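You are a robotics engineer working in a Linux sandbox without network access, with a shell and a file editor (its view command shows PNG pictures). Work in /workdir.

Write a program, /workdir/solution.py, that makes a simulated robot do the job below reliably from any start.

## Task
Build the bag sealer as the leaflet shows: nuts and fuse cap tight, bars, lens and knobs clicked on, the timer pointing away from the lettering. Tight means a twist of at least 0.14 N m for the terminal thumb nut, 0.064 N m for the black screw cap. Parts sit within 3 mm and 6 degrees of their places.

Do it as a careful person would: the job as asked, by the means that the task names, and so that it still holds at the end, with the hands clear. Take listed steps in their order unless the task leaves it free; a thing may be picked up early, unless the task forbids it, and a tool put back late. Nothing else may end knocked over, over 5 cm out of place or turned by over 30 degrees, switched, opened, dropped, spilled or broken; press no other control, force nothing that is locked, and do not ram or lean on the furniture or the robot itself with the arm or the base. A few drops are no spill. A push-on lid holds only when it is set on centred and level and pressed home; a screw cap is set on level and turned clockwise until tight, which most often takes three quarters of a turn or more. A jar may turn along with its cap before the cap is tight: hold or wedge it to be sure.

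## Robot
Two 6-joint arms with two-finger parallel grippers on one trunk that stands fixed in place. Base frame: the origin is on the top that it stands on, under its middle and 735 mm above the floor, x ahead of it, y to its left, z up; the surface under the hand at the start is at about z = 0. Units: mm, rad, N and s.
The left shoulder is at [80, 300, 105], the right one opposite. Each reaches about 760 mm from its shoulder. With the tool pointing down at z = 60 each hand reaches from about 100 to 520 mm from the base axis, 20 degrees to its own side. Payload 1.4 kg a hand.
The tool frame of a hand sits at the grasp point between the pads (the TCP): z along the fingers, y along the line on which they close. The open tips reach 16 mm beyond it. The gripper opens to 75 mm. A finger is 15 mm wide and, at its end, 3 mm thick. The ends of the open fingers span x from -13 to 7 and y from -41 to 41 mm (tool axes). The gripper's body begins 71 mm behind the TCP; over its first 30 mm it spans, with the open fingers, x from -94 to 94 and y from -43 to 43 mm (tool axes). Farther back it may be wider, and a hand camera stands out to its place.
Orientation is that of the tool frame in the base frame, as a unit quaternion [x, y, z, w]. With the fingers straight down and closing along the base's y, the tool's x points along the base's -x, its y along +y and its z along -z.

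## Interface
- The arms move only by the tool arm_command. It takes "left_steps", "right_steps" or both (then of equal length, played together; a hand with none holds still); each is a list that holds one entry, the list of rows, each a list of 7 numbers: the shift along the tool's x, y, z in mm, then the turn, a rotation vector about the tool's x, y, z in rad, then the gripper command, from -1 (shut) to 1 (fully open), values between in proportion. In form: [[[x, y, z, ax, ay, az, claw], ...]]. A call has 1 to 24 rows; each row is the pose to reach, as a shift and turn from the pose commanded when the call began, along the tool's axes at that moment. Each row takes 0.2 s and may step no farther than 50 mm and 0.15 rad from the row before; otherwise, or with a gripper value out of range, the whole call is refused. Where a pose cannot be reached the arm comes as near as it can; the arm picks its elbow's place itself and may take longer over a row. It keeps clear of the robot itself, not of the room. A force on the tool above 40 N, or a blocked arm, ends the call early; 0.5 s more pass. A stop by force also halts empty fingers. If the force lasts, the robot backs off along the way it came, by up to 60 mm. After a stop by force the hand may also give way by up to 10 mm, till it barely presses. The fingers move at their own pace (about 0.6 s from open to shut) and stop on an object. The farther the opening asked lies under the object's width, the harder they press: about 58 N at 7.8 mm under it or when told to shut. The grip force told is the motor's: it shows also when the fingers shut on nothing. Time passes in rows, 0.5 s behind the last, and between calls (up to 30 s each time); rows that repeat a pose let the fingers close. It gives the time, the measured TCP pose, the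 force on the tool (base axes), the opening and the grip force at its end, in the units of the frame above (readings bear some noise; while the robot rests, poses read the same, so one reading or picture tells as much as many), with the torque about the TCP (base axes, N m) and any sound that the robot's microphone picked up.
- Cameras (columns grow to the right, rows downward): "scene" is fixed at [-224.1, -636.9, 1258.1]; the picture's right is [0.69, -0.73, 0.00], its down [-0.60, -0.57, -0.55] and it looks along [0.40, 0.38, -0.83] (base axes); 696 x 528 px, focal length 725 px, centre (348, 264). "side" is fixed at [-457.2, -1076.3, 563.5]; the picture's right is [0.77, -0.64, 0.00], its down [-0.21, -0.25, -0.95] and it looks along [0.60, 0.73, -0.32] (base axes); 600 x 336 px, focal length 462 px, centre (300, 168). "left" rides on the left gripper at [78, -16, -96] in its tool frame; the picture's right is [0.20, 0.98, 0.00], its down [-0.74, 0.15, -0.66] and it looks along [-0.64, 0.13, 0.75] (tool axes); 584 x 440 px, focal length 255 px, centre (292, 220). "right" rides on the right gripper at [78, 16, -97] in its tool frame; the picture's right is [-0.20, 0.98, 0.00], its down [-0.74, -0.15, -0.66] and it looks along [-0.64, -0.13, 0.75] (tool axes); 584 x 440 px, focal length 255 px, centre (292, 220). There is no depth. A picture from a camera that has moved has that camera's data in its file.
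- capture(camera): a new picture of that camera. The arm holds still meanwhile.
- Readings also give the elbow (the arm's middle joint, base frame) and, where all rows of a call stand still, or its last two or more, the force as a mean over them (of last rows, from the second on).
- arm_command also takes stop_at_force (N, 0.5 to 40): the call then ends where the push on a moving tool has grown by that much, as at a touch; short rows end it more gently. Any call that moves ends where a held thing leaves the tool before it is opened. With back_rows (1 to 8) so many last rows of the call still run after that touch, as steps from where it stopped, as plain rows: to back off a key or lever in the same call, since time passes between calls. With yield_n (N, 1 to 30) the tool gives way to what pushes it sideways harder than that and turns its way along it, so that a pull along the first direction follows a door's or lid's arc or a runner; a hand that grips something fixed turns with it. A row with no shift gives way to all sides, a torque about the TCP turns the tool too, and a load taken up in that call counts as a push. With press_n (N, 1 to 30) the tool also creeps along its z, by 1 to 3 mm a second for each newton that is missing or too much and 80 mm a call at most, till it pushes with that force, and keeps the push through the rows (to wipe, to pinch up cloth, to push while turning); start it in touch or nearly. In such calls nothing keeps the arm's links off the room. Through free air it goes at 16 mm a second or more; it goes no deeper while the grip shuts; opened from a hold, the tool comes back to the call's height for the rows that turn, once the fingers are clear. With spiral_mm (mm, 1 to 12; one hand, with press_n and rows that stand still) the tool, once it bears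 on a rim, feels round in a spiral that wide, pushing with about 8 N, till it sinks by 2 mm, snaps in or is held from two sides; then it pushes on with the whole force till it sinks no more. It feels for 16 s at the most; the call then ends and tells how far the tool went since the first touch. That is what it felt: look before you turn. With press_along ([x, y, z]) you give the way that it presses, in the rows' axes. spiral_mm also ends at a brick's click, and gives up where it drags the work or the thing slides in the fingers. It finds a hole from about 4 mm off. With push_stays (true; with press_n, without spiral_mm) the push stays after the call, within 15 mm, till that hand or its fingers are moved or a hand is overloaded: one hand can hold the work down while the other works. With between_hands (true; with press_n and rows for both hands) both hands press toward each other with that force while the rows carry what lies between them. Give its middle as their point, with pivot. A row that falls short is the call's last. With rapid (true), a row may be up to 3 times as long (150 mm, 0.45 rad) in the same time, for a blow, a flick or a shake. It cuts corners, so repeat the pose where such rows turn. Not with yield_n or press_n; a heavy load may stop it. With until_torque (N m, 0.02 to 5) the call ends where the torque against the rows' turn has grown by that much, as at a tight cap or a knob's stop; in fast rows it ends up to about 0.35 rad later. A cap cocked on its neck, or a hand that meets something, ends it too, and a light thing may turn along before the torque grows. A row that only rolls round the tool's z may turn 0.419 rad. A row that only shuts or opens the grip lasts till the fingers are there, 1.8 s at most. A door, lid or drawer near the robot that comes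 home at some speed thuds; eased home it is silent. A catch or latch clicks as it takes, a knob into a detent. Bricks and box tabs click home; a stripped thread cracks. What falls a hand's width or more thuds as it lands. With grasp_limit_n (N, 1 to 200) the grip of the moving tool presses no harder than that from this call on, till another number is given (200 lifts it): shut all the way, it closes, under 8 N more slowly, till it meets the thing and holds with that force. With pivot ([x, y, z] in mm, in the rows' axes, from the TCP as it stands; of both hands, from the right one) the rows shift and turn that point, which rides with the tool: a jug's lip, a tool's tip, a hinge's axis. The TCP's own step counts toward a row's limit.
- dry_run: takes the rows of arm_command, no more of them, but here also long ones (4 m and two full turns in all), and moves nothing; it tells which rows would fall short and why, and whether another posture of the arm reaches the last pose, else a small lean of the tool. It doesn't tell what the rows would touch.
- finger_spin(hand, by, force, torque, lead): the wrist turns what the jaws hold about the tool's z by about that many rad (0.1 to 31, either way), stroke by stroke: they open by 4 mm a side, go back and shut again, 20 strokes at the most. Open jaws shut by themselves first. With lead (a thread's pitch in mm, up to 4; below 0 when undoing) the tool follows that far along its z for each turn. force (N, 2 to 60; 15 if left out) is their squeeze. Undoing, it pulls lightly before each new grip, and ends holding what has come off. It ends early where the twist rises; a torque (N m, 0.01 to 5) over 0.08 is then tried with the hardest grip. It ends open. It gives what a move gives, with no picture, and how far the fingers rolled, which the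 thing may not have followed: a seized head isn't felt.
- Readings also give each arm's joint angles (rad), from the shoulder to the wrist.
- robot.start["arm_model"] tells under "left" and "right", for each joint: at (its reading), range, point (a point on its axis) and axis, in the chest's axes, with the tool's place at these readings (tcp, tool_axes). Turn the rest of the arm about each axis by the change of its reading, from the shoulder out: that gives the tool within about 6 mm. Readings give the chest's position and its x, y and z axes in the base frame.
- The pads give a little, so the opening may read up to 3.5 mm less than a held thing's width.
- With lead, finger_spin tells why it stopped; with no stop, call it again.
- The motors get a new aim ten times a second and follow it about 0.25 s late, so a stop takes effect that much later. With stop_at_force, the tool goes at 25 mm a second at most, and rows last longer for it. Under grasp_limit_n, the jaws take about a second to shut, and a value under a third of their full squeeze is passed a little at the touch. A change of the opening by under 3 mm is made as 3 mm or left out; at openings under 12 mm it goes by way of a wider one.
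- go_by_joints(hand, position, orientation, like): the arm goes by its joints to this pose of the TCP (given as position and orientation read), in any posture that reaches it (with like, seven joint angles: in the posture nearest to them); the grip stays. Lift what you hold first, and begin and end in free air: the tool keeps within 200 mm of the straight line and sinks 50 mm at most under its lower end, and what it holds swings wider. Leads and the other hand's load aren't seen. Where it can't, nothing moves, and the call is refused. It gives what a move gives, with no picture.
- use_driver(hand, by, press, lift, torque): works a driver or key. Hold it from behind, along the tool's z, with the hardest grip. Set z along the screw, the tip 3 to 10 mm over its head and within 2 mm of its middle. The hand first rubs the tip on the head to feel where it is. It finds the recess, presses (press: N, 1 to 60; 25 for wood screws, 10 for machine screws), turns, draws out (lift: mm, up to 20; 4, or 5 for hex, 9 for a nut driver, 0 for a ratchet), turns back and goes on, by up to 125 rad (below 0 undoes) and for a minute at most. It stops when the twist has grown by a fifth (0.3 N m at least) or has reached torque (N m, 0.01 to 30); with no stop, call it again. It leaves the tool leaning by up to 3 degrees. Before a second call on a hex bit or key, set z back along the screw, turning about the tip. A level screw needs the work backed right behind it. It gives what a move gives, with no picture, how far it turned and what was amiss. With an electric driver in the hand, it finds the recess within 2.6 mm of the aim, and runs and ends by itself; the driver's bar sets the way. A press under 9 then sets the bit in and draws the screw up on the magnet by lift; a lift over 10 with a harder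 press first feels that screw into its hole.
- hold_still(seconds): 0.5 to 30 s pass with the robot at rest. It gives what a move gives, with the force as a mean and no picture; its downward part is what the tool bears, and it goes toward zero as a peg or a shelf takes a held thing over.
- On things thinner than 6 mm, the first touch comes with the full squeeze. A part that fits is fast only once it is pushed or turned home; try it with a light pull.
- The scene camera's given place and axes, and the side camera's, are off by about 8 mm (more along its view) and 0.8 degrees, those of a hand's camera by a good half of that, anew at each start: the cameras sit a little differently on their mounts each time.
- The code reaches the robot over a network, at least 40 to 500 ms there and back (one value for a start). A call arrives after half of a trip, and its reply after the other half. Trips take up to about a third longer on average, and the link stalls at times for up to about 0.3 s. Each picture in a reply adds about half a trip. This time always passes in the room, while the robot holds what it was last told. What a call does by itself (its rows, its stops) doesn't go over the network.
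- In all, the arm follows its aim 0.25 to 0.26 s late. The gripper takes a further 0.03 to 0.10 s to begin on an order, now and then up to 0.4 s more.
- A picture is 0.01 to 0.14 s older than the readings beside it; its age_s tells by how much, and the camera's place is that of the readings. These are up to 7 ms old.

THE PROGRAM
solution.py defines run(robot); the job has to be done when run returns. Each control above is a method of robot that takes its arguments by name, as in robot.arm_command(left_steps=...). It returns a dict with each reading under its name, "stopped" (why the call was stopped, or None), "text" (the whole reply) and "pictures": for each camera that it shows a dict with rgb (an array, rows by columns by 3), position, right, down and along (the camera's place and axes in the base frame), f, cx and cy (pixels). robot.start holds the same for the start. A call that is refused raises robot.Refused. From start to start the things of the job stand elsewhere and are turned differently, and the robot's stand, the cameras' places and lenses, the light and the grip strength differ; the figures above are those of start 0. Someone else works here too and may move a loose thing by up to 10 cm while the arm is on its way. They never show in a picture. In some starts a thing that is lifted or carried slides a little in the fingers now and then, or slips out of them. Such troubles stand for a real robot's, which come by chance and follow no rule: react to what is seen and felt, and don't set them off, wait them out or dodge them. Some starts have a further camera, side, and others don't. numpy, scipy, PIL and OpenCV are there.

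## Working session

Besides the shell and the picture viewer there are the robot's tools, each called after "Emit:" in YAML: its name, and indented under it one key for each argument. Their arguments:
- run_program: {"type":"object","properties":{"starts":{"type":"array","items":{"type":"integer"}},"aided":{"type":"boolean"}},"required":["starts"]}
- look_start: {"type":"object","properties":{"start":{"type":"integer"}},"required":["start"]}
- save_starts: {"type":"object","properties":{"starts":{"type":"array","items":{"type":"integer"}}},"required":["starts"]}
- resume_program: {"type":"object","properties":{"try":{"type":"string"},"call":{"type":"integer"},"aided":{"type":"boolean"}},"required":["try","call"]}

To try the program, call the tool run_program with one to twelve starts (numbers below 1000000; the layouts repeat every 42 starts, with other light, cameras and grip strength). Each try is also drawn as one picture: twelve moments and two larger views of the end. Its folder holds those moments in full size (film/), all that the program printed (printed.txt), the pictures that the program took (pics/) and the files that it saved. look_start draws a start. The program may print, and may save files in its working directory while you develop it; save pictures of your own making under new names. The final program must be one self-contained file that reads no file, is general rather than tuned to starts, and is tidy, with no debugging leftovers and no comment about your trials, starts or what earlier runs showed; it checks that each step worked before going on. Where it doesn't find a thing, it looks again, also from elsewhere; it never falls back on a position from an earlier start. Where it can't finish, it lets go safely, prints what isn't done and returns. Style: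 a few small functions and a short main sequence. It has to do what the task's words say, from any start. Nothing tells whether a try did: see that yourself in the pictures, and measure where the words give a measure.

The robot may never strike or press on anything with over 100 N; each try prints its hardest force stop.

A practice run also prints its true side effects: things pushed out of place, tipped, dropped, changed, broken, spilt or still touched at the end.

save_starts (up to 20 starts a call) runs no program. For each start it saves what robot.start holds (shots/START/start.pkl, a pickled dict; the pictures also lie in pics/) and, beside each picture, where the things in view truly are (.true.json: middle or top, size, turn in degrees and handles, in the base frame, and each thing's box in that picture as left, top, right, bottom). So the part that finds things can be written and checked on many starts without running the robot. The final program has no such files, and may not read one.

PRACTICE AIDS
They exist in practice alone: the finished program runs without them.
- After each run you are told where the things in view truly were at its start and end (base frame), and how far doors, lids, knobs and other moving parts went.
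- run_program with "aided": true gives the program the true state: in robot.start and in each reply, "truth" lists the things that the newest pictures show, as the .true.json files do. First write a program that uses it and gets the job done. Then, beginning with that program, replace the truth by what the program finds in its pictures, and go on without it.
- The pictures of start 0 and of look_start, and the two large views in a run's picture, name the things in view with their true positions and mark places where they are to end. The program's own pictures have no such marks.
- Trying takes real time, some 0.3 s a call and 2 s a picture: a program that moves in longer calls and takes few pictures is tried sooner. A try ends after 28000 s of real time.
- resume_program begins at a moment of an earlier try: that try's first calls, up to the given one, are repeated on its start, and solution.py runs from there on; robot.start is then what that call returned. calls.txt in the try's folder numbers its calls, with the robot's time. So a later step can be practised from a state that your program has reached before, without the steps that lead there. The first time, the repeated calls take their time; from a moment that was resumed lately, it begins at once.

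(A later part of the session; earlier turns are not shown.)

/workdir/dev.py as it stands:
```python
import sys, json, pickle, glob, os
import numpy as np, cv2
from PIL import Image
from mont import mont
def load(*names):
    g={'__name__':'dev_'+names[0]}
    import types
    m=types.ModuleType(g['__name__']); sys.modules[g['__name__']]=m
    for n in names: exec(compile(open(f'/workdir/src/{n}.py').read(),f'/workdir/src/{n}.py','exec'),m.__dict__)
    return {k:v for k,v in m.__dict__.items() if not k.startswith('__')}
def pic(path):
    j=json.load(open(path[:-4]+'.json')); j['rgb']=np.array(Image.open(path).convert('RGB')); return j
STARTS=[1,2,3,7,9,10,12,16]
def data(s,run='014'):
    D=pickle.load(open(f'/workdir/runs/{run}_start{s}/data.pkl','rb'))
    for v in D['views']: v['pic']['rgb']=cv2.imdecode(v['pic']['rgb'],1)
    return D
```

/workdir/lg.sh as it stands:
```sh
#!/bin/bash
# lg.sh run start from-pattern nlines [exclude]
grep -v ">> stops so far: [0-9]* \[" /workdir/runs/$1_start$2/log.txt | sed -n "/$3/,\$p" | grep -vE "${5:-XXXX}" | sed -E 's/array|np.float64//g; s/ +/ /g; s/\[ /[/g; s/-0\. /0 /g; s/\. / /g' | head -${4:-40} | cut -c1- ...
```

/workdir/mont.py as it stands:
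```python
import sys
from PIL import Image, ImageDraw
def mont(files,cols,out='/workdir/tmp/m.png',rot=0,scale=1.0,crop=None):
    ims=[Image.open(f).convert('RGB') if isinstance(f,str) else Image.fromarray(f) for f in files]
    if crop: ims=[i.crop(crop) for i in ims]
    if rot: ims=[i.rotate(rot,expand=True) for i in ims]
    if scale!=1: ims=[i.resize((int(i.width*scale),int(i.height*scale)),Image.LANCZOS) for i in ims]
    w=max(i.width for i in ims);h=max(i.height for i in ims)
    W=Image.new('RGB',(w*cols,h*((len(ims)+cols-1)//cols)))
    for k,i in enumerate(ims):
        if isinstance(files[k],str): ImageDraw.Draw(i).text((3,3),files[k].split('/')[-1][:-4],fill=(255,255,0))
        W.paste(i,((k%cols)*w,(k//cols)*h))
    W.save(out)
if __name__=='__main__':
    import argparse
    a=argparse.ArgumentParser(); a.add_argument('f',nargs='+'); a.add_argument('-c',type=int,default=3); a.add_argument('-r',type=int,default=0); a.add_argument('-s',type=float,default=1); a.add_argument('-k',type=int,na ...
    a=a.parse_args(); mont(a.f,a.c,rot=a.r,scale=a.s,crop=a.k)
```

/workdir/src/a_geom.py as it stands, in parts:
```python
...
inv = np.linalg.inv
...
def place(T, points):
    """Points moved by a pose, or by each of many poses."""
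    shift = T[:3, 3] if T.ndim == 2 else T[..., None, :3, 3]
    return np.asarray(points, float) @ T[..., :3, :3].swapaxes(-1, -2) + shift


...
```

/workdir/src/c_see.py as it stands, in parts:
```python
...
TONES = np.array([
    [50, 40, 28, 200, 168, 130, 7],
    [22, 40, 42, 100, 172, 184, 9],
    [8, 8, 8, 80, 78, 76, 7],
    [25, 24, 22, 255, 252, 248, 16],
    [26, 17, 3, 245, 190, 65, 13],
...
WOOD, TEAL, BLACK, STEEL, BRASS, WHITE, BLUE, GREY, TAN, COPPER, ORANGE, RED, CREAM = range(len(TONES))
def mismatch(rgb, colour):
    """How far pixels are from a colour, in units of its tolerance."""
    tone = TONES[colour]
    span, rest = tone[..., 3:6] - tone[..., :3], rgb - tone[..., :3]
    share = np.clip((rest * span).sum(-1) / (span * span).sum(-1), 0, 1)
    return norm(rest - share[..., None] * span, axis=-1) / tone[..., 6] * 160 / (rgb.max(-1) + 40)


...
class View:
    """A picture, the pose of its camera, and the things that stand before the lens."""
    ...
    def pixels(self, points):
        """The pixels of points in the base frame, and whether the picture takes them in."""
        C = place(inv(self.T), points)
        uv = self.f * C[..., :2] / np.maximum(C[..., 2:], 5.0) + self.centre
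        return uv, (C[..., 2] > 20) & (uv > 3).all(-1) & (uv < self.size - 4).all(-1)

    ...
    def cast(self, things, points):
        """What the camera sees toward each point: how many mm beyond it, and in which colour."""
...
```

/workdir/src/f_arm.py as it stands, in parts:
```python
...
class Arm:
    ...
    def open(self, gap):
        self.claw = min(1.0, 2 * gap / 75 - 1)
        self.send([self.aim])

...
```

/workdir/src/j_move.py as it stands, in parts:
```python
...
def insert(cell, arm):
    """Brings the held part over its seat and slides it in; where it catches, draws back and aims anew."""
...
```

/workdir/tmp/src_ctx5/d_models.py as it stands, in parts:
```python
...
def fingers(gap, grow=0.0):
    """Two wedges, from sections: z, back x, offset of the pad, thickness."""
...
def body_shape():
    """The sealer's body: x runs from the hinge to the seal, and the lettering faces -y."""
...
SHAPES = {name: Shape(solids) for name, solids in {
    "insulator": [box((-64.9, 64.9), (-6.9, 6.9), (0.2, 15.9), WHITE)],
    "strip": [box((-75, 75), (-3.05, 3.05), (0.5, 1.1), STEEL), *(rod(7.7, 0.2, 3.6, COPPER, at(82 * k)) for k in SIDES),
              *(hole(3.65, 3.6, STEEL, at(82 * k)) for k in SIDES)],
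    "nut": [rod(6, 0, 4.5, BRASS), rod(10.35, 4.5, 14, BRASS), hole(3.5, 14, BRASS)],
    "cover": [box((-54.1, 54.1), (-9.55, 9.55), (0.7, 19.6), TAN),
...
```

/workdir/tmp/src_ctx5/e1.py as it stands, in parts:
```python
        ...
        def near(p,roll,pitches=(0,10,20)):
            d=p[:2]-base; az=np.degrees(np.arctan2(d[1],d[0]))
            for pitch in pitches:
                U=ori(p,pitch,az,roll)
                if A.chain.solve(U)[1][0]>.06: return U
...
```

```bash
cd /workdir; for s in 0 1 2 3; do echo START $s; grep -E "^==|TROUBLE|SNAPPED|^end|NOT FOUND" runs/023_start$s/log.txt | cut -c1-110 | tr '\n' ';' | sed 's/TROUBLE/\n  TROUBLE/g' ; echo; done
```

```text
START 0
== insulator t 0.0 cpu 1;RES nut NOT FOUND [[236.0, 310.0, 7.0], [470.0, 391.0, 13.0]];RES bar NOT FOUND [[405.0, -320.0, 21.0], [453.0, -320.0, 21.0]];
  TROUBLE the insulator does not go in;RES nut NOT FOUND [[236.0, 310.0, 7.0], [470.0, 391.0, 13.0]];
  TROUBLE the insulator does not go in;== strip t 1308.0 cpu 144;== nut t 1405.5 cpu 148;== nut t 1780.3 cpu 154;== cover t 2142.4 cpu 158;== bar t 2235.2 cpu 161;
  TROUBLE the bar does not go in;== bar t 3038.5 cpu 198;== spring t 3146.1 cpu 202;
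  TROUBLE the left arm has no free way;
  TROUBLE the left arm has no free way;
  TROUBLE the left arm has no free way;
  TROUBLE the left arm has no free way;
  TROUBLE the left arm has no free way;== fuse t 3706.5 cpu 300;== timer t 3824.2 cpu 303;== lens t 3879.5 cpu 306;== cap t 3974.4 cpu 309;
  TROUBLE the right arm was stopped: out of reach;
  TROUBLE the right arm was stopped: out of reach;
  TROUBLE the right arm was stopped: out of reach;
  TROUBLE the right arm was stopped: out of reach;
  TROUBLE the right arm was stopped: out of reach;
  TROUBLE the right arm was stopped: out of reach;end t 4583.2 cpu 431.755408302;
START 1
== insulator t 0.0 cpu 1;== strip t 164.1 cpu 66;== nut t 217.8 cpu 69;== nut t 533.5 cpu 75;== cover t 847.3 cpu 79;== bar t 926.4 cpu 82;== bar t 986.2 cpu 85;== spring t 1070.0 cpu 90;== fuse t 1111.8 cpu 93;== timer t 1166.7 cpu 97;== lens t 1215.2 cpu 99;== cap t 1361.3 cpu 105;
  TROUBLE the cap does not go in;== lever t 1955.1 cpu 161;== pin t 2086.7 cpu 165;== knob t 2271.6 cpu 171;end t 2344.8 cpu 174.670431129;
START 2
== insulator t 0.0 cpu 1;RES bar NOT FOUND [[405.0, -320.0, 21.0], [358.0, -323.0, 13.0]];== strip t 166.2 cpu 55;== nut t 269.2 cpu 59;== nut t 652.4 cpu 64;
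  TROUBLE the left arm was stopped: stopped in row 9 (left hand): the held thing left the tool; the commanded po;RES bar NOT FOUND [[405.0, -320.0, 21.0], [358.0, -323.0, 13.0]];== cover t 1133.1 cpu 94;== bar t 1221.3 cpu 98;== bar t 1459.6 cpu 105;RES bar NOT FOUND [[405.0, -320.0, 21.0], [358.0, -323.0, 13.0], [404.0, -320.0, 46.0], [298.0, -97.0, 79.0]];
  TROUBLE the bar is not to be seen;
  TROUBLE the bar is not where it was;== spring t 1898.4 cpu 179;== fuse t 1971.3 cpu 182;== timer t 2030.8 cpu 184;== lens t 2130.4 cpu 186;
  TROUBLE the lens is not where it was let go;
  TROUBLE no hand can get the lens to its place;
  TROUBLE no hand can get the lens to its place;
  TROUBLE no hand can get the lens to its place;
  TROUBLE no hand can get the lens to its place;
  TROUBLE no hand can get the lens to its place;end t 2812.9 cpu 333.688983184;
START 3
== insulator t 0.0 cpu 1;== strip t 173.3 cpu 59;== nut t 229.0 cpu 62;== nut t 563.6 cpu 68;
  TROUBLE the right arm was stopped: out of reach;== cover t 1096.9 cpu 90;== bar t 1162.4 cpu 93;== bar t 1228.2 cpu 96;
  TROUBLE the bar is not where it was;== spring t 1458.0 cpu 127;
  TROUBLE the left arm has no free way;== fuse t 1623.3 cpu 147;== timer t 1658.5 cpu 149;== lens t 1729.7 cpu 152;
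  TROUBLE the lens is not where it was let go;
  TROUBLE the fingers did not shut on the lens alone;
  TROUBLE no hand can get the lens to its place;
  TROUBLE no hand can get the lens to its place;
  TROUBLE no hand can get the lens to its place;
  TROUBLE no hand can get the lens to its place;end t 2446.4 cpu 302.490500193;
```

View /workdir/runs/023_start1/film.png

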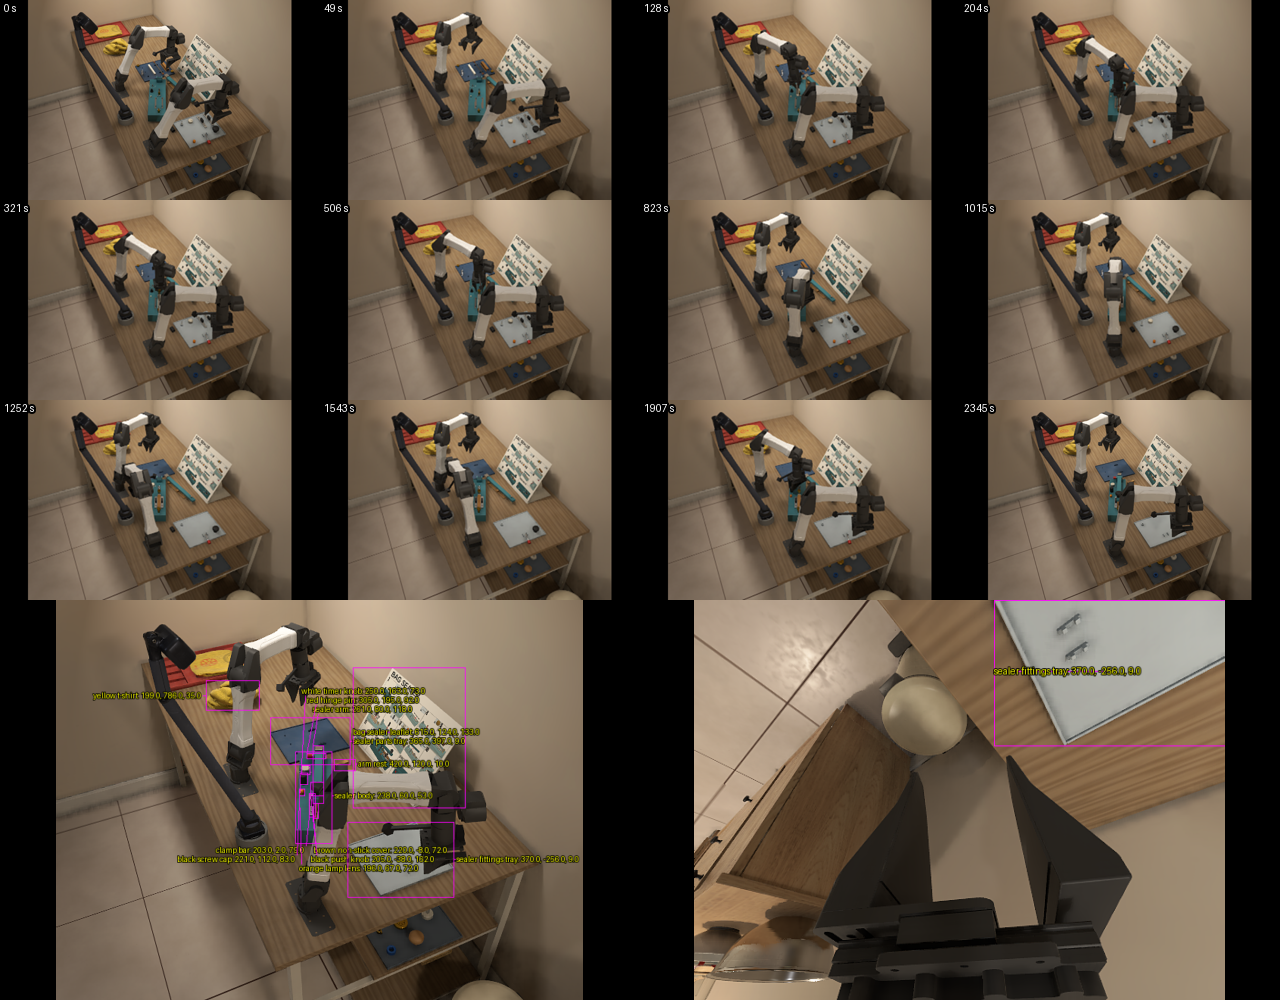

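```bash
cd /workdir && ./lg.sh 023 1 "== timer" 150 "settled|locate|measure|stops so far|see h"
```

```text
== timer t 1166.7 cpu 97
plan timer right take 0.9 on 1.3 direct 2.2 spots 0 contact [0 0 11] tilt -22.5 inset 11
 bore timer [0 -16.3]
 gap 26.5 width 28 49.6
 miss [-1.6 -1.9 1.5] tilt 0.5 t 1192.5
 miss [0 0.5 1 ] tilt 0.4 t 1200.7
 lined [-0.2 -0.7 14.8] tilt 0.6 yaw 0.2 F [3.3 -0.2 -1.6] gap 26.5
 lowered [0 -0.5 8.2] tilt 0.5 yaw 0.1 F [3.4 1 1.3] gap 26.5
 slid [-2.2 0.4 1.2] tilt 0.2 yaw 0.0 F [-1.3 0.1 -0.1] gap 26.5
 looked [-1.5 -0.1 1.1] tilt 0.5 yaw 0.2 F [-1.3 0.1 -0.1] gap 26.5
 TRUE timer (([-0.4, 0.3, 2.2]), 2, (2.0))
 push 10 [-0.5 -2.5 -1.3] tilt 0.3 yaw 0.6 F [1.6 -0.1 7.5] gap 26.5
 push 14 [0.2 -1.7 -2.6] tilt 0.4 yaw 0.6 F [-0.5 -0.3 13.1] gap 26.5
 >> heard: snap ['heard']
 push 18 [0.9 -2.7 -4.6] tilt 0.7 yaw 0.6 F [0.7 0 16.8] gap 26.5
 relaxed [-1.5 -0.4 -1.5] tilt 0.5 yaw 0.3 F [1.8 0.7 -1.5] gap 26.5
 inspect 0.62 0.60 [-0.3 0 -0.5 0.1 -1.7 0.2] [1.5 0.2 0.4 0.4 2.6 8.7]
 TRUE timer (([-0.4, 0.3, 0.2]), 0, (2.0))
== lens t 1215.2 cpu 99
plan lens right take 0.4 on 1.2 direct 1.7 spots 0 contact [0 0 7.5] tilt 0.0 inset 11
 bore lens [0 -25.2]
 gap 14.8 width 15.5 38.0
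 miss [-2.4 -1.5 8.8] tilt 21.8 t 1243.0
 miss [-2.4 0.3 2.5] tilt 4.2 t 1250.1
 miss [-1.7 -0.2 -2.6] tilt 2.1 t 1255.2
 miss [-3.2 0.6 -7 ] tilt 3.9 t 1270.1
 miss [-0.3 0.3 1 ] tilt 0.5 t 1279.9
 lined [0.5 -0.8 12.4] tilt 0.6 F [-0.3 -0.2 0.1] gap 14.8
 lowered [1.1 -1 11.3] tilt 0.5 F [0.4 4.3 3.2] gap 14.8
 slid [1.3 -1.2 11.8] tilt 0.7 F [0.6 -1.5 2.9] gap 14.8
 wiggled [1.1 -1.2 11.4] tilt 0.3 F [-0.2 1.5 3.6] gap 14.8
 slid [1.2 -1.4 12 ] tilt 0.4 F [0.7 -0.7 1.8] gap 14.8
 wiggled [1.9 -1.1 11.2] tilt 0.3 F [1.6 -1.4 3.9] gap 14.8
 slid [1.6 -1.4 11.6] tilt 0.4 F [2.4 -3 4.1] gap 14.8
 looked [0.6 -0.8 11.3] tilt 0.5 F [2.4 -3 4.1] gap 14.8
 TRUE lens (([-0.6, -1 , 10.9]), 23, (-104.0))
 miss [1 -1.4 1.3] tilt 0.7 t 1296.6
 miss [0.6 0 1.6] tilt 0.4 t 1303.2
 miss [0.4 0.1 1.7] tilt 0.5 t 1308.1
 lined [-0.1 -0.5 11.7] tilt 0.3 F [-0.2 -0.3 0.4] gap 14.8
 lowered [-0.2 -0.5 11.4] tilt 0.2 F [0.2 2.6 3.8] gap 14.8
 slid [-0.1 -0.7 11.9] tilt 0.5 F [1.1 0 4.2] gap 14.8
 wiggled [-0.2 -0.6 11.3] tilt 0.2 F [1.5 -1.3 4.2] gap 14.8
 slid [-0.1 -0.9 11.9] tilt 0.8 F [3.1 -2.6 4.9] gap 14.8
 wiggled [0.2 -0.7 11.3] tilt 0.6 F [0.7 2.4 4 ] gap 14.8
 slid [0.4 -0.9 11.8] tilt 0.8 F [0.4 -1.9 4 ] gap 14.8
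 looked [0 -0.5 11.5] tilt 0.4 F [0.4 -1.9 4 ] gap 14.8
 TRUE lens (([-1 , -0.1, 10.9]), 23, (-104.0))
 miss [1.7 -0.1 -0.9] tilt 0.9 t 1324.5
 miss [0.5 -0.4 0.2] tilt 0.5 t 1326.3
 miss [-0.4 0.5 1.2] tilt 0.4 t 1336.0
 miss [-0.2 0.2 1.2] tilt 0.5 t 1341.0
 lined [0.4 -0.6 12.2] tilt 0.2 F [0.4 1.4 0.6] gap 14.8
 lowered [0.6 -0.5 10.1] tilt 0.2 F [0 4.8 2.2] gap 14.8
 slid [3.5 -0.4 5.2] tilt 0.1 F [1.8 0 -0.1] gap 14.8
 slid [3.4 -0.1 2.6] tilt 0.2 F [1.2 0.4 1.5] gap 14.8
 looked [2.8 0 2.8] tilt 0.5 F [1.2 0.4 1.5] gap 14.8
 TRUE lens (([0.3, -2.8, 1.9]), 22, (-104.0))
 push 10 [4.1 -0.2 1.4] tilt 0.9 F [1.6 -2.3 10.7] gap 14.8
 push 14 [4.1 -0.1 0.9] tilt 1.2 F [1.6 1.7 15 ] gap 14.8
 push 18 [5 -0.4 0 ] tilt 1.2 F [0 0.2 18.5] gap 14.8
 push 22 [6.3 -0.4 -0.7] tilt 1.4 F [-0.7 1.2 21.6] gap 14.8
 push 26 [5.6 1 -4.9] tilt 1.6 F [-1.2 -0.7 24.9] gap 14.8
 >> right hand out of reach, approached as far as the arm can: row 2 (row 2: the arm would meet the robot's body; short by 12.0 mm and 0.035 rad) []
 relaxed [1 -0.2 1.2] tilt 0.2 F [0.3 -0.2 1.5] gap 14.8
 inspect 0.73 0.73 [0.4 -0.2 0.1 0 0 0 ] [0.1 -0.1 1.5 -0.1 0 0.4]
 TRUE lens (([-0.6, -1 , 1.9]), 0, (-103.0))
== cap t 1361.3 cpu 105
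plan cap right take 2.3 on 3.6 direct 5.9 spots 0 contact [0 0 20] tilt -52.5 inset 11
 bore cap [0 -0.]
 gap 22.2 width 23 28.6
 miss [1.4 -0.7 0 ] tilt 0.7 t 1415.3
 miss [1.7 -0.6 -0.3] tilt 1.2 t 1418.7
 miss [-0.6 0.1 -1.3] tilt 0.6 t 1423.7
 miss [-0.6 0.1 -1.2] tilt 0.5 t 1428.7
 miss [0.9 0 -0.2] tilt 0.6 t 1441.7
 lined [-0.1 0.3 33.6] tilt 1.2 F [-0.2 1.3 0.8] gap 22.2
 lowered [0 0.3 26.7] tilt 0.3 F [0 -1.7 2.6] gap 22.2
 slid [1.6 0.9 27 ] tilt 0.7 F [0.4 -3.4 0.7] gap 22.2
 wiggled [1.4 0.2 26.4] tilt 0.5 F [0 0 4.2] gap 22.2
 slid [2.5 0.4 26.8] tilt 0.8 F [-1 -0.4 2.1] gap 22.2
 wiggled [1.7 -0.1 26.3] tilt 0.5 F [-0.7 -0.7 3.8] gap 22.2
 slid [2.5 0.7 27 ] tilt 0.9 F [-0.5 0.5 2.8] gap 22.2
 looked [2.6 0.6 25.9] tilt 1.4 F [-0.5 0.5 2.8] gap 22.2
 TRUE cap (([-1.3, 0.1, 26.8]), 179, (28.0))
 miss [-0.9 -0.9 -2.6] tilt 0.5 t 1472.9
 miss [0.1 0.3 0.6] tilt 0.5 t 1482.5
 lined [-0.3 -0.2 31 ] tilt 0.6 F [-0.2 1.4 -0.6] gap 22.2
 lowered [0.5 -0.4 26.6] tilt 0.4 F [-0.5 -1 2 ] gap 22.2
 slid [2 0.1 27 ] tilt 0.9 F [-0.9 0.6 2 ] gap 22.2
 wiggled [1.6 -0.9 26.3] tilt 0.5 F [-0.1 -4 2.8] gap 22.2
 slid [1.5 0 26.8] tilt 1.0 F [-0.3 -2.8 0.1] gap 22.2
 wiggled [1.2 -0.3 26.3] tilt 0.6 F [-0.6 0 4.5] gap 22.2
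 slid [1 1.3 27 ] tilt 1.1 F [0.2 -0.7 1.8] gap 22.2
 looked [1.8 0.6 26.4] tilt 1.3 F [0.2 -0.7 1.8] gap 22.2
 TRUE cap (([-1.3, 0.1, 26.8]), 179, (28.0))
 miss [0.2 -0.3 -1.6] tilt 0.7 t 1499.2
 lined [-0.4 0.4 33.3] tilt 1.0 F [0.7 -0.8 -0.4] gap 22.2
 lowered [-1.6 0.8 26.1] tilt 0.8 F [0.6 -3 0.4] gap 22.2
 slid [0.9 1 26.4] tilt 0.9 F [-0.5 -2.3 -0.6] gap 22.2
 wiggled [0.1 1 25.8] tilt 0.6 F [-0.1 0.3 5.2] gap 22.2
 slid [1.4 0.8 26.1] tilt 1.0 F [-1.2 0.6 3.2] gap 22.2
 wiggled [0.3 0.6 25.7] tilt 0.7 F [0.1 -0.1 3.8] gap 22.2
 slid [0.9 0.8 26 ] tilt 1.0 F [-0.2 -2.2 1.7] gap 22.2
 looked [1.8 0.7 26.4] tilt 0.3 F [-0.2 -2.2 1.7] gap 22.2
 TRUE cap (([-1.3, 0.1, 26.8]), 179, (29.0))
 miss [-1.5 1.9 4 ] tilt 0.6 t 1516.2
 miss [0.2 0.3 0.8] tilt 1.0 t 1521.2
 lined [-0.3 -0.2 30.9] tilt 0.8 F [-0.6 2 0.2] gap 22.2
 lowered [-0.6 -0.2 26.9] tilt 0.8 F [0.1 -2.1 1.4] gap 22.2
 slid [0.4 0.5 27.1] tilt 1.1 F [-0.3 -0.6 1.9] gap 22.2
 wiggled [1.1 -1.1 26.4] tilt 0.6 F [0.2 -0.3 3.4] gap 22.2
 slid [1.1 -0.7 27 ] tilt 0.7 F [0.1 -0.7 2.3] gap 22.2
 wiggled [0.7 -0.6 26.5] tilt 0.5 F [-0.1 1 3.3] gap 22.2
 slid [1.6 -0.7 27.1] tilt 0.5 F [-0.3 -0.7 2.3] gap 22.2
 looked [0.9 -0.3 26.5] tilt 0.7 F [-0.3 -0.7 2.3] gap 22.2
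 TRUE cap (([0.1, -0.4, 26.8]), 179, (29.0))
 miss [-1.4 0 -1.9] tilt 0.7 t 1538.0
 miss [-0.3 0 -1 ] tilt 0.4 t 1543.0
 lined [0.2 0.1 32.7] tilt 0.2 F [-0.6 1.4 1 ] gap 22.2
 lowered [0.6 -0.1 26.3] tilt 0.7 F [0.2 -2.7 1.1] gap 22.2
 slid [1 1.4 26.9] tilt 0.8 F [-0.4 0.9 3 ] gap 22.2
 wiggled [0.8 0.1 26.1] tilt 0.3 F [-0.7 -1 3.1] gap 22.2
 slid [2.3 1 26.7] tilt 0.9 F [-1 1.2 3.9] gap 22.2
 wiggled [1.9 0.1 26.1] tilt 0.5 F [0.4 0.8 4.2] gap 22.2
 slid [2.5 0.1 26.6] tilt 0.8 F [0.2 0 2.8] gap 22.2
 looked [1.6 1 26.5] tilt 0.5 F [0.2 0 2.8] gap 22.2
 TRUE cap (([-1.3, 0.1, 26.8]), 179, (28.0))
 miss [-1.4 -0.4 -3.7] tilt 0.6 t 1560.0
 miss [-0.4 0.4 0.8] tilt 0.3 t 1561.9
 lined [0.2 -0.3 30.9] tilt 1.0 F [0.3 0.3 0 ] gap 22.2
 lowered [1 -0.5 26.1] tilt 0.3 F [0.1 -3.9 0.6] gap 22.2
 slid [1.9 0.3 26.9] tilt 0.7 F [-1.2 1.7 3.1] gap 22.2
 wiggled [1.7 0 26 ] tilt 0.3 F [-0.1 -0.2 3.4] gap 22.2
 slid [2.6 -0.2 26.9] tilt 0.8 F [-0.3 0.1 2 ] gap 22.2
 wiggled [2.2 -0.1 26.2] tilt 0.5 F [0.2 -0.4 4.4] gap 22.2
 slid [1.7 0.4 26.8] tilt 1.0 F [0.3 -0.7 1.6] gap 22.2
 looked [2.4 -0.7 26.6] tilt 1.5 F [0.3 -0.7 1.6] gap 22.2
 TRUE cap (([0.5, 0.9, 26.8]), 179, (28.0))
TROUBLE the cap does not go in
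body 0.46 [228 64.] -114
calibrated 0.44394478143559
tray 0.87 [352 398.] -90
tray 0.95 [354 -254.] -90
calibrated 0.705791138660749
leaflet 0.81 [506 128.] [507.4 127.5]
 still cap 0.68
 still lever 0.74
 still pin 0.58
 still knob 0.71
```

```bash
cd /workdir && for s in 0 1 2 3; do echo S$s; ./lg.sh 023 $s "== lens" 16 "settled|locate|stops so far"; done; ls runs/023_start1/ | grep -E "lens" | head -8;  ls runs/023_start3/ | grep -E "lens" | head -12; cat sn.py
```

```text
S0
== lens t 3879.5 cpu 306
plan lens right take 0.5 on 0.8 direct 1.2 spots 0 contact [0 0 7.5] tilt 0.0 inset 11
 see h40 [76.2] [-0.3 1.8 0.5 0 0 0 ] miss [2.1 0.4 40.3 0 0.6 0.2]
 see h14 [76.2 78.2] [-1.2 1.8 0.7 -0.1 0.1 0 ] miss [1 0.2 12.5 0.2 0.2 -0.2]
 bore lens [0 -28.]
 see h0 [76.2 78.5 76.8] [-1.1 1.2 0.9 -0.2 0.1 0 ] miss [0.1 0.4 -0.2 -0.3 0 -0.1]
 gap 15.2 width 15.5 35.0
 measure 0.70 0.70 [-0.2 0 -0.5 0 0.1 0 ] 
 measure 0.40 0.38 [-0.8 0.1 0.9 0.3 -0.8 0 ] 
 measure 0.38 0.46 [-0.5 0.1 0.6 0.2 -0.5 0 ] [-1.2 0.1 8 0.1 -18.7 0.1]
 miss [-1.3 -1.9 -1.9] tilt 0.1 t 3908.5
 measure 0.40 0.45 [-0.8 0.1 0.9 0.3 -0.9 0 ] [0.3 0.1 8.4 -0.1 4.2 0 ]
 miss [-1.2 -0.3 -1.1] tilt 0.4 t 3924.5
 measure 0.40 0.49 [-0.8 0.1 1 0.3 -0.9 0 ] [-0.9 0.1 8.7 -0.2 -13.5 0 ]
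 miss [-1.4 0.1 6.3] tilt 12.3 t 3927.8
 measure 0.35 0.48 [-0.5 -0.1 -0.7 -0.2 -1.1 0 ] [1 -0.1 -4.9 0.2 -5 0 ]
S1
== lens t 1215.2 cpu 99
plan lens right take 0.4 on 1.2 direct 1.7 spots 0 contact [0 0 7.5] tilt 0.0 inset 11
 see h40 [75.] [-0.9 -0.3 -0.4 0 0 0 ] miss [2.3 0.2 40.1 0.1 0.3 -0.2]
 see h14 [74.7 76 ] [-1.1 0.4 0.5 0.1 0 0 ] miss [0.5 0.3 14.1 0.1 0.3 -0.1]
 bore lens [0 -25.2]
 see h0 [74.6 76.1 76.6] [-1.8 0.3 1.1 0 0 0 ] miss [1.9 0 0 0.1 -0.2 0 ]
 gap 14.8 width 15.5 38.0
 measure 0.64 0.65 [0.1 0 -0.4 -0.1 0.3 0 ] 
 measure 0.36 0.28 [0.1 0 -0.1 0.1 0.1 0 ] 
 measure 0.35 0.49 [0.1 -0.1 -0.2 0.1 0.2 0 ] [0.5 0 8.2 -0.2 -21.4 0 ]
 miss [-2.4 -1.5 8.8] tilt 21.8 t 1243.0
 measure 0.24 0.35 [-0.6 0.2 0.7 0 -1.1 0 ] [-1 0 2.5 0.1 -4 0 ]
 miss [-2.4 0.3 2.5] tilt 4.2 t 1250.1
 measure 0.32 0.42 [0.4 0.1 1.1 0 -0.5 0 ] [-0.6 -0.1 -3.4 0 -1.6 0 ]
 miss [-1.7 -0.2 -2.6] tilt 2.1 t 1255.2
 measure 0.35 0.65 [0.1 -0.1 -0.5 -0.1 -0.3 0 ] [-0.2 -0.1 -7.9 -0.1 4.4 0 ]
S2
== lens t 2130.4 cpu 186
plan lens right take 0.5 on 0.8 direct 1.3 spots 0 contact [0 0 7.5] tilt 0.0 inset 11
 see h40 [71.4] [-1.1 1.2 0.4 -0.1 0 0 ] miss [4.6 1.8 39.9 -0.2 0.4 -0.1]
 see h14 [71.9 74.7] [-2.3 1.9 2.1 -0.1 0 0 ] miss [1.6 0.4 12.3 -0.3 -0.1 0 ]
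 bore lens [0 -29.9]
 see h0 [72.1 74.7 75.2] [-2.8 2.3 2.2 0 0.1 0 ] miss [0.5 -0.5 -0.5 0.2 -0.5 0.4]
 gap 14.8 width 15.5 36.4
 measure 0.54 0.48 [0 0.2 0 0 0.9 0 ] 
 measure 0.35 0.36 [0 0 0.2 -0.1 -0.1 0 ] 
 measure 0.29 0.52 [0 0.1 0.5 -0.2 -0.2 0 ] [-2.4 0.1 12.4 0 -20.2 0 ]
 miss [-6.9 -0.3 11.3] tilt 20.3 t 2161.0
 measure 0.39 0.37 [0.3 0.1 1.4 0 -1.1 0 ] 
 miss [-0.5 0.5 1.5] tilt 1.6 t 2166.7
 measure 0.37 0.31 [-0.3 0.1 0.9 0 -1.7 0 ] 
 miss [-0.6 -1 0.9] tilt 2.0 t 2183.8
 measure 0.36 0.35 [-0.6 0 0.1 -0.1 -1 0 ] 
S3
== lens t 1729.7 cpu 152
plan lens right take 0.4 on 2.6 direct 3.1 spots 0 contact [0 0 7.5] tilt 0.0 inset 11
 see h40 [75.9] [-0.7 2.7 0.5 0 0.1 0 ] miss [1.8 0.3 39.3 0.2 0.3 -0.2]
 see h14 [76.1 76.5] [-1 2.5 0.4 -0.1 0.2 0 ] miss [1 -0.3 15.4 0.2 0.2 -0.2]
 bore lens [0 -33.1]
 see h0 [75.9 76.3 77.5] [-1.5 2.6 1.1 -0.2 0.2 0 ] miss [0.5 -0.3 0.4 0.1 0 0 ]
 gap 15.0 width 15.5 34.3
 measure 0.74 0.74 [0 -0.1 -0.5 0 0.2 0 ] 
 measure 0.36 0.32 [-0.1 0 -0.1 0 0.2 0 ] 
 measure 0.36 0.41 [-0.1 0 -0.1 0.1 0.1 0 ] [1.7 0.1 9.3 0 -1.1 0 ]
 miss [-0.4 0.3 -4.1] tilt 0.5 t 1758.6
 measure 0.35 0.54 [0 0 -0.1 0.1 0.1 0 ] [0.3 0 7.8 0 -20.1 0 ]
 miss [-1.7 -0.1 8.7] tilt 20.0 t 1766.8
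 measure 0.38 0.71 [-1.2 0 -0.8 -0.2 -0.3 0 ] [0.8 0 -10.2 -0.1 16.3 0 ]
 miss [-1.3 -0.3 -8.3] tilt 15.4 t 1781.8
 measure 0.30 0.39 [0 0 0 0 0 -0.] [-1.3 0 10.8 0.1 -28.4 0 ]
s100_p_lens.pkl
s101_p_lens.pkl
s102_p_lens.pkl
s103_m_lens.pkl
s104_m_lens.pkl
s105_m_lens.pkl
s106_m_lens.pkl
s107_m_lens.pkl
s114_p_lens.pkl
s115_p_lens.pkl
s116_p_lens.pkl
s117_m_lens.pkl
s118_m_lens.pkl
s119_m_lens.pkl
s120_m_lens.pkl
s121_m_lens.pkl
s122_m_lens.pkl
s123_m_lens.pkl
s124_m_lens.pkl
s125_r_lens.pkl
import sys; sys.path.insert(0,'/workdir')
from dev import *
globals().update(load('a_geom','c_see','d_models','x_dev'))
def show(f,w=110,scale=2,plain=False):
    d=pickle.load(open(f,'rb')); rgb=cv2.imdecode(d['rgb'],1)[...,::-1]
    v=View(dict(rgb=rgb,f=254.9,cx=292,cy=220),np.ones(3),d['T'],[(fingers(d['gap'],.7),inv(d['mount']))]); v.rgb=rgb.astype(np.float32)
    items=[(SHAPES.get(n) or body_shape(),T) for n,T in d['items']]
    sh,T=items[0]; c=place(T,(sh.points.min(0)+sh.points.max(0))/2)
    im=draw(v,[] if plain else items,scale,around(v,c,w),others=items); cv2.putText(im,f.split('/')[-2][-4:]+' '+f.split('/')[-1][:-4],(2,12),0,.45,(255,255,0)); return im
if __name__=='__main__':
    import argparse
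    a=argparse.ArgumentParser(); a.add_argument('f',nargs='+'); a.add_argument('-c',type=int,default=4); a.add_argument('-w',type=int,default=100); a.add_argument('-s',type=int,default=2); a.add_argument('-p',action='store_true')
    a=a.parse_args(); mont([show(f,a.w,a.s,a.p) for f in a.f],a.c)
```

```bash
cd /workdir && python3 sn.py runs/023_start1/s10[3-6]_m_lens.pkl -w 70 -s 2 -c 4 && cp tmp/m.png tmp/m1.png && python3 sn.py runs/023_start1/s10[3-6]_m_lens.pkl -w 70 -s 2 -c 4 -p && python3 -c "
from PIL import Image; import numpy as np
Image.fromarray(np.vstack([np.array(Image.open('/workdir/tmp/'+n).convert('RGB')) for n in ('m1.png','m.png')])).save('/workdir/tmp/m.png')"
```

```text
(no output)
```

View /workdir/tmp/m.png

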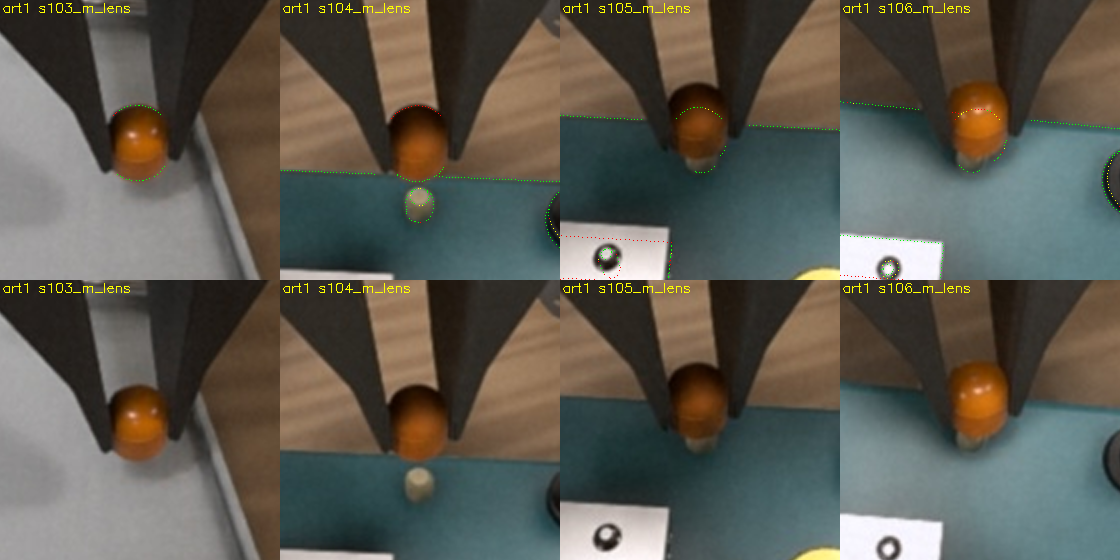

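```bash
cd /workdir && cat > tmp/tones.py <<'E'
import sys; sys.path.insert(0,'/workdir')
from dev import *
globals().update(load('a_geom','c_see','d_models','x_dev'))
np.set_printoptions(suppress=True,linewidth=200,precision=1)
B=body_shape(); P={}
files=sorted(glob.glob(f'/workdir/runs/{sys.argv[1]}_start*/s*.pkl'))
import random; random.seed(0)
by={}
for f in files: by.setdefault((f.split('/')[-2],f.split('_',2)[-1]),[]).append(f)
for k,fs in by.items():
  for f in fs[:4]:
    d=pickle.load(open(f,'rb')); rgb=cv2.imdecode(d['rgb'],1)[...,::-1]
    v=View(dict(rgb=rgb,f=254.9,cx=292,cy=220),np.ones(3),d['T'],[(fingers(d['gap'],.7),inv(d['mount']))])
    items=[(SHAPES.get(n) or B,T) for n,T in d['items']][:1]
    sh,T=items[0]; n=d['items'][0][0]
    uv=v.pixels(place(T,sh.points))[0]; lo=np.clip(uv.min(0),0,[583,330]).astype(int); hi=np.clip(uv.max(0),0,[583,330]).astype(int)
    if (hi-lo).min()<5: continue
    g=np.dstack(np.meshgrid(np.arange(lo[0],hi[0]),np.arange(lo[1],hi[1])))
    rays=np.dstack([(g-v.centre)/v.f,np.ones(g.shape[:2])])*400
    dist,col=v.cast(items,place(v.T,rays.reshape(-1,3))); col=col.reshape(g.shape[:2])
    own=np.isfinite(sh.cast(place(inv(T),v.T[:3,3]),place(inv(T)@v.T,rays.reshape(-1,3)))[0]).reshape(col.shape)
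    fing=np.isfinite(v.near[0][0].cast(place(d['mount'],np.zeros(3)),place(d['mount'],rays.reshape(-1,3)))[0]).reshape(col.shape)
    for c in set(sh.colours):
        m=cv2.erode(((col==c)&own&~fing).astype(np.uint8),np.ones((5,5),np.uint8))>0
        px=rgb[g[m][:,1],g[m][:,0]].astype(float)
        if len(px): P.setdefault((c,n),[]).append(px[np.random.default_rng(0).integers(len(px),size=300)])
names='WOOD TEAL BLACK STEEL BRASS WHITE BLUE GREY TAN COPPER ORANGE RED CREAM'.split()
for (c,n),L in sorted(P.items()):
    px=np.vstack(L); o=np.argsort(px.sum(1)); N=len(px); mm=mismatch(px.astype(np.float32),c)
    print(names[c],n,len(L),'tone',TONES[c].astype(int),'| q',*[np.median(px[o[int(a*N):int(b*N)]],0).astype(int) for a,b in ((.01,.04),(.08,.12),(.45,.55),(.88,.92),(.96,.99))],'mm',np.percentile(mm,[50,75,90]))
E
python3 tmp/tones.py 023
```

```text
TEAL lever 8 tone [ 22  40  42 100 172 184   9] | q [21 32 30] [27 38 37] [38 71 73] [54 91 95] [ 61  96 100] mm [0.5 0.9 2.5]
BLACK bar 40 tone [ 8  8  8 80 78 76  7] | q [6 6 5] [12 11  9] [28 27 24] [43 41 38] [50 49 46] mm [0.9 1.4 1.7]
BLACK cap 15 tone [ 8  8  8 80 78 76  7] | q [2 1 1] [9 6 4] [29 27 25] [58 55 54] [77 73 70] mm [0.9 1.9 2.9]
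BLACK knob 8 tone [ 8  8  8 80 78 76  7] | q [15 15 13] [21 19 16] [29 28 25] [44 40 36] [55 50 46] mm [1.1 1.5 1.8]
STEEL bar 40 tone [ 25  24  22 255 252 248  16] | q [39 35 31] [59 54 47] [125 119 114] [190 183 179] [220 214 211] mm [0.3 0.5 0.8]
STEEL fuse 29 tone [ 25  24  22 255 252 248  16] | q [2 1 0] [7 5 3] [82 84 78] [153 151 150] [170 170 168] mm [0.9 2.2 7. ]
STEEL lever 8 tone [ 25  24  22 255 252 248  16] | q [24 38 40] [76 69 60] [104  96  89] [138 131 123] [150 145 140] mm [0.5 0.7 0.8]
STEEL pin 8 tone [ 25  24  22 255 252 248  16] | q [62 52 47] [79 73 67] [105 100  94] [224 224 225] [253 255 255] mm [0.4 0.7 2.2]
STEEL spring 33 tone [ 25  24  22 255 252 248  16] | q [30 26 20] [42 38 34] [74 70 63] [129 126 123] [158 154 151] mm [0.5 1.  1.4]
STEEL strip 32 tone [ 25  24  22 255 252 248  16] | q [22 18 13] [38 33 25] [70 64 55] [183 174 159] [233 226 213] mm [0.8 1.  1.5]
BRASS nut 40 tone [ 26  17   3 245 190  65  13] | q [20  8  0] [43 29  4] [71 49 12] [102  72  22] [119  87  39] mm [0.9 1.3 2. ]
WHITE insulator 33 tone [ 90  86  80 265 255 240   8] | q [59 55 47] [78 73 65] [138 129 115] [196 188 173] [226 218 205] mm [0.6 1.1 3.8]
TAN cover 32 tone [ 54  35  17 210 150  90   7] | q [20 14  7] [43 28 14] [86 60 35] [139  96  54] [161 117  74] mm [0.8 1.8 6.5]
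COPPER strip 32 tone [ 95  52  27 255 172 102  12] | q [66 36 16] [75 43 20] [117  69  35] [246 200 136] [254 234 180] mm [0.7 2.3 3.8]
ORANGE lens 33 tone [ 90  48   8 240 138  25  12] | q [30 13  1] [64 33  6] [130  70  18] [187 114  48] [175 158 147] mm [0.8 3.  9.1]
RED pin 8 tone [ 70  20  17 215  62  52  12] | q [16  1  0] [28  4  2] [91 23 17] [136  39  30] [185  69  61] mm [1.  3.3 9.7]
CREAM fuse 32 tone [ 60  56  49 245 234 213   6] | q [19 18 15] [38 35 30] [89 85 75] [125 115 101] [132 126 114] mm [ 1.2  1.9 12.3]
CREAM timer 32 tone [ 60  56  49 245 234 213   6] | q [59 52 42] [74 66 55] [113 103  88] [164 150 134] [188 172 154] mm [1.2 1.6 1.9]
```

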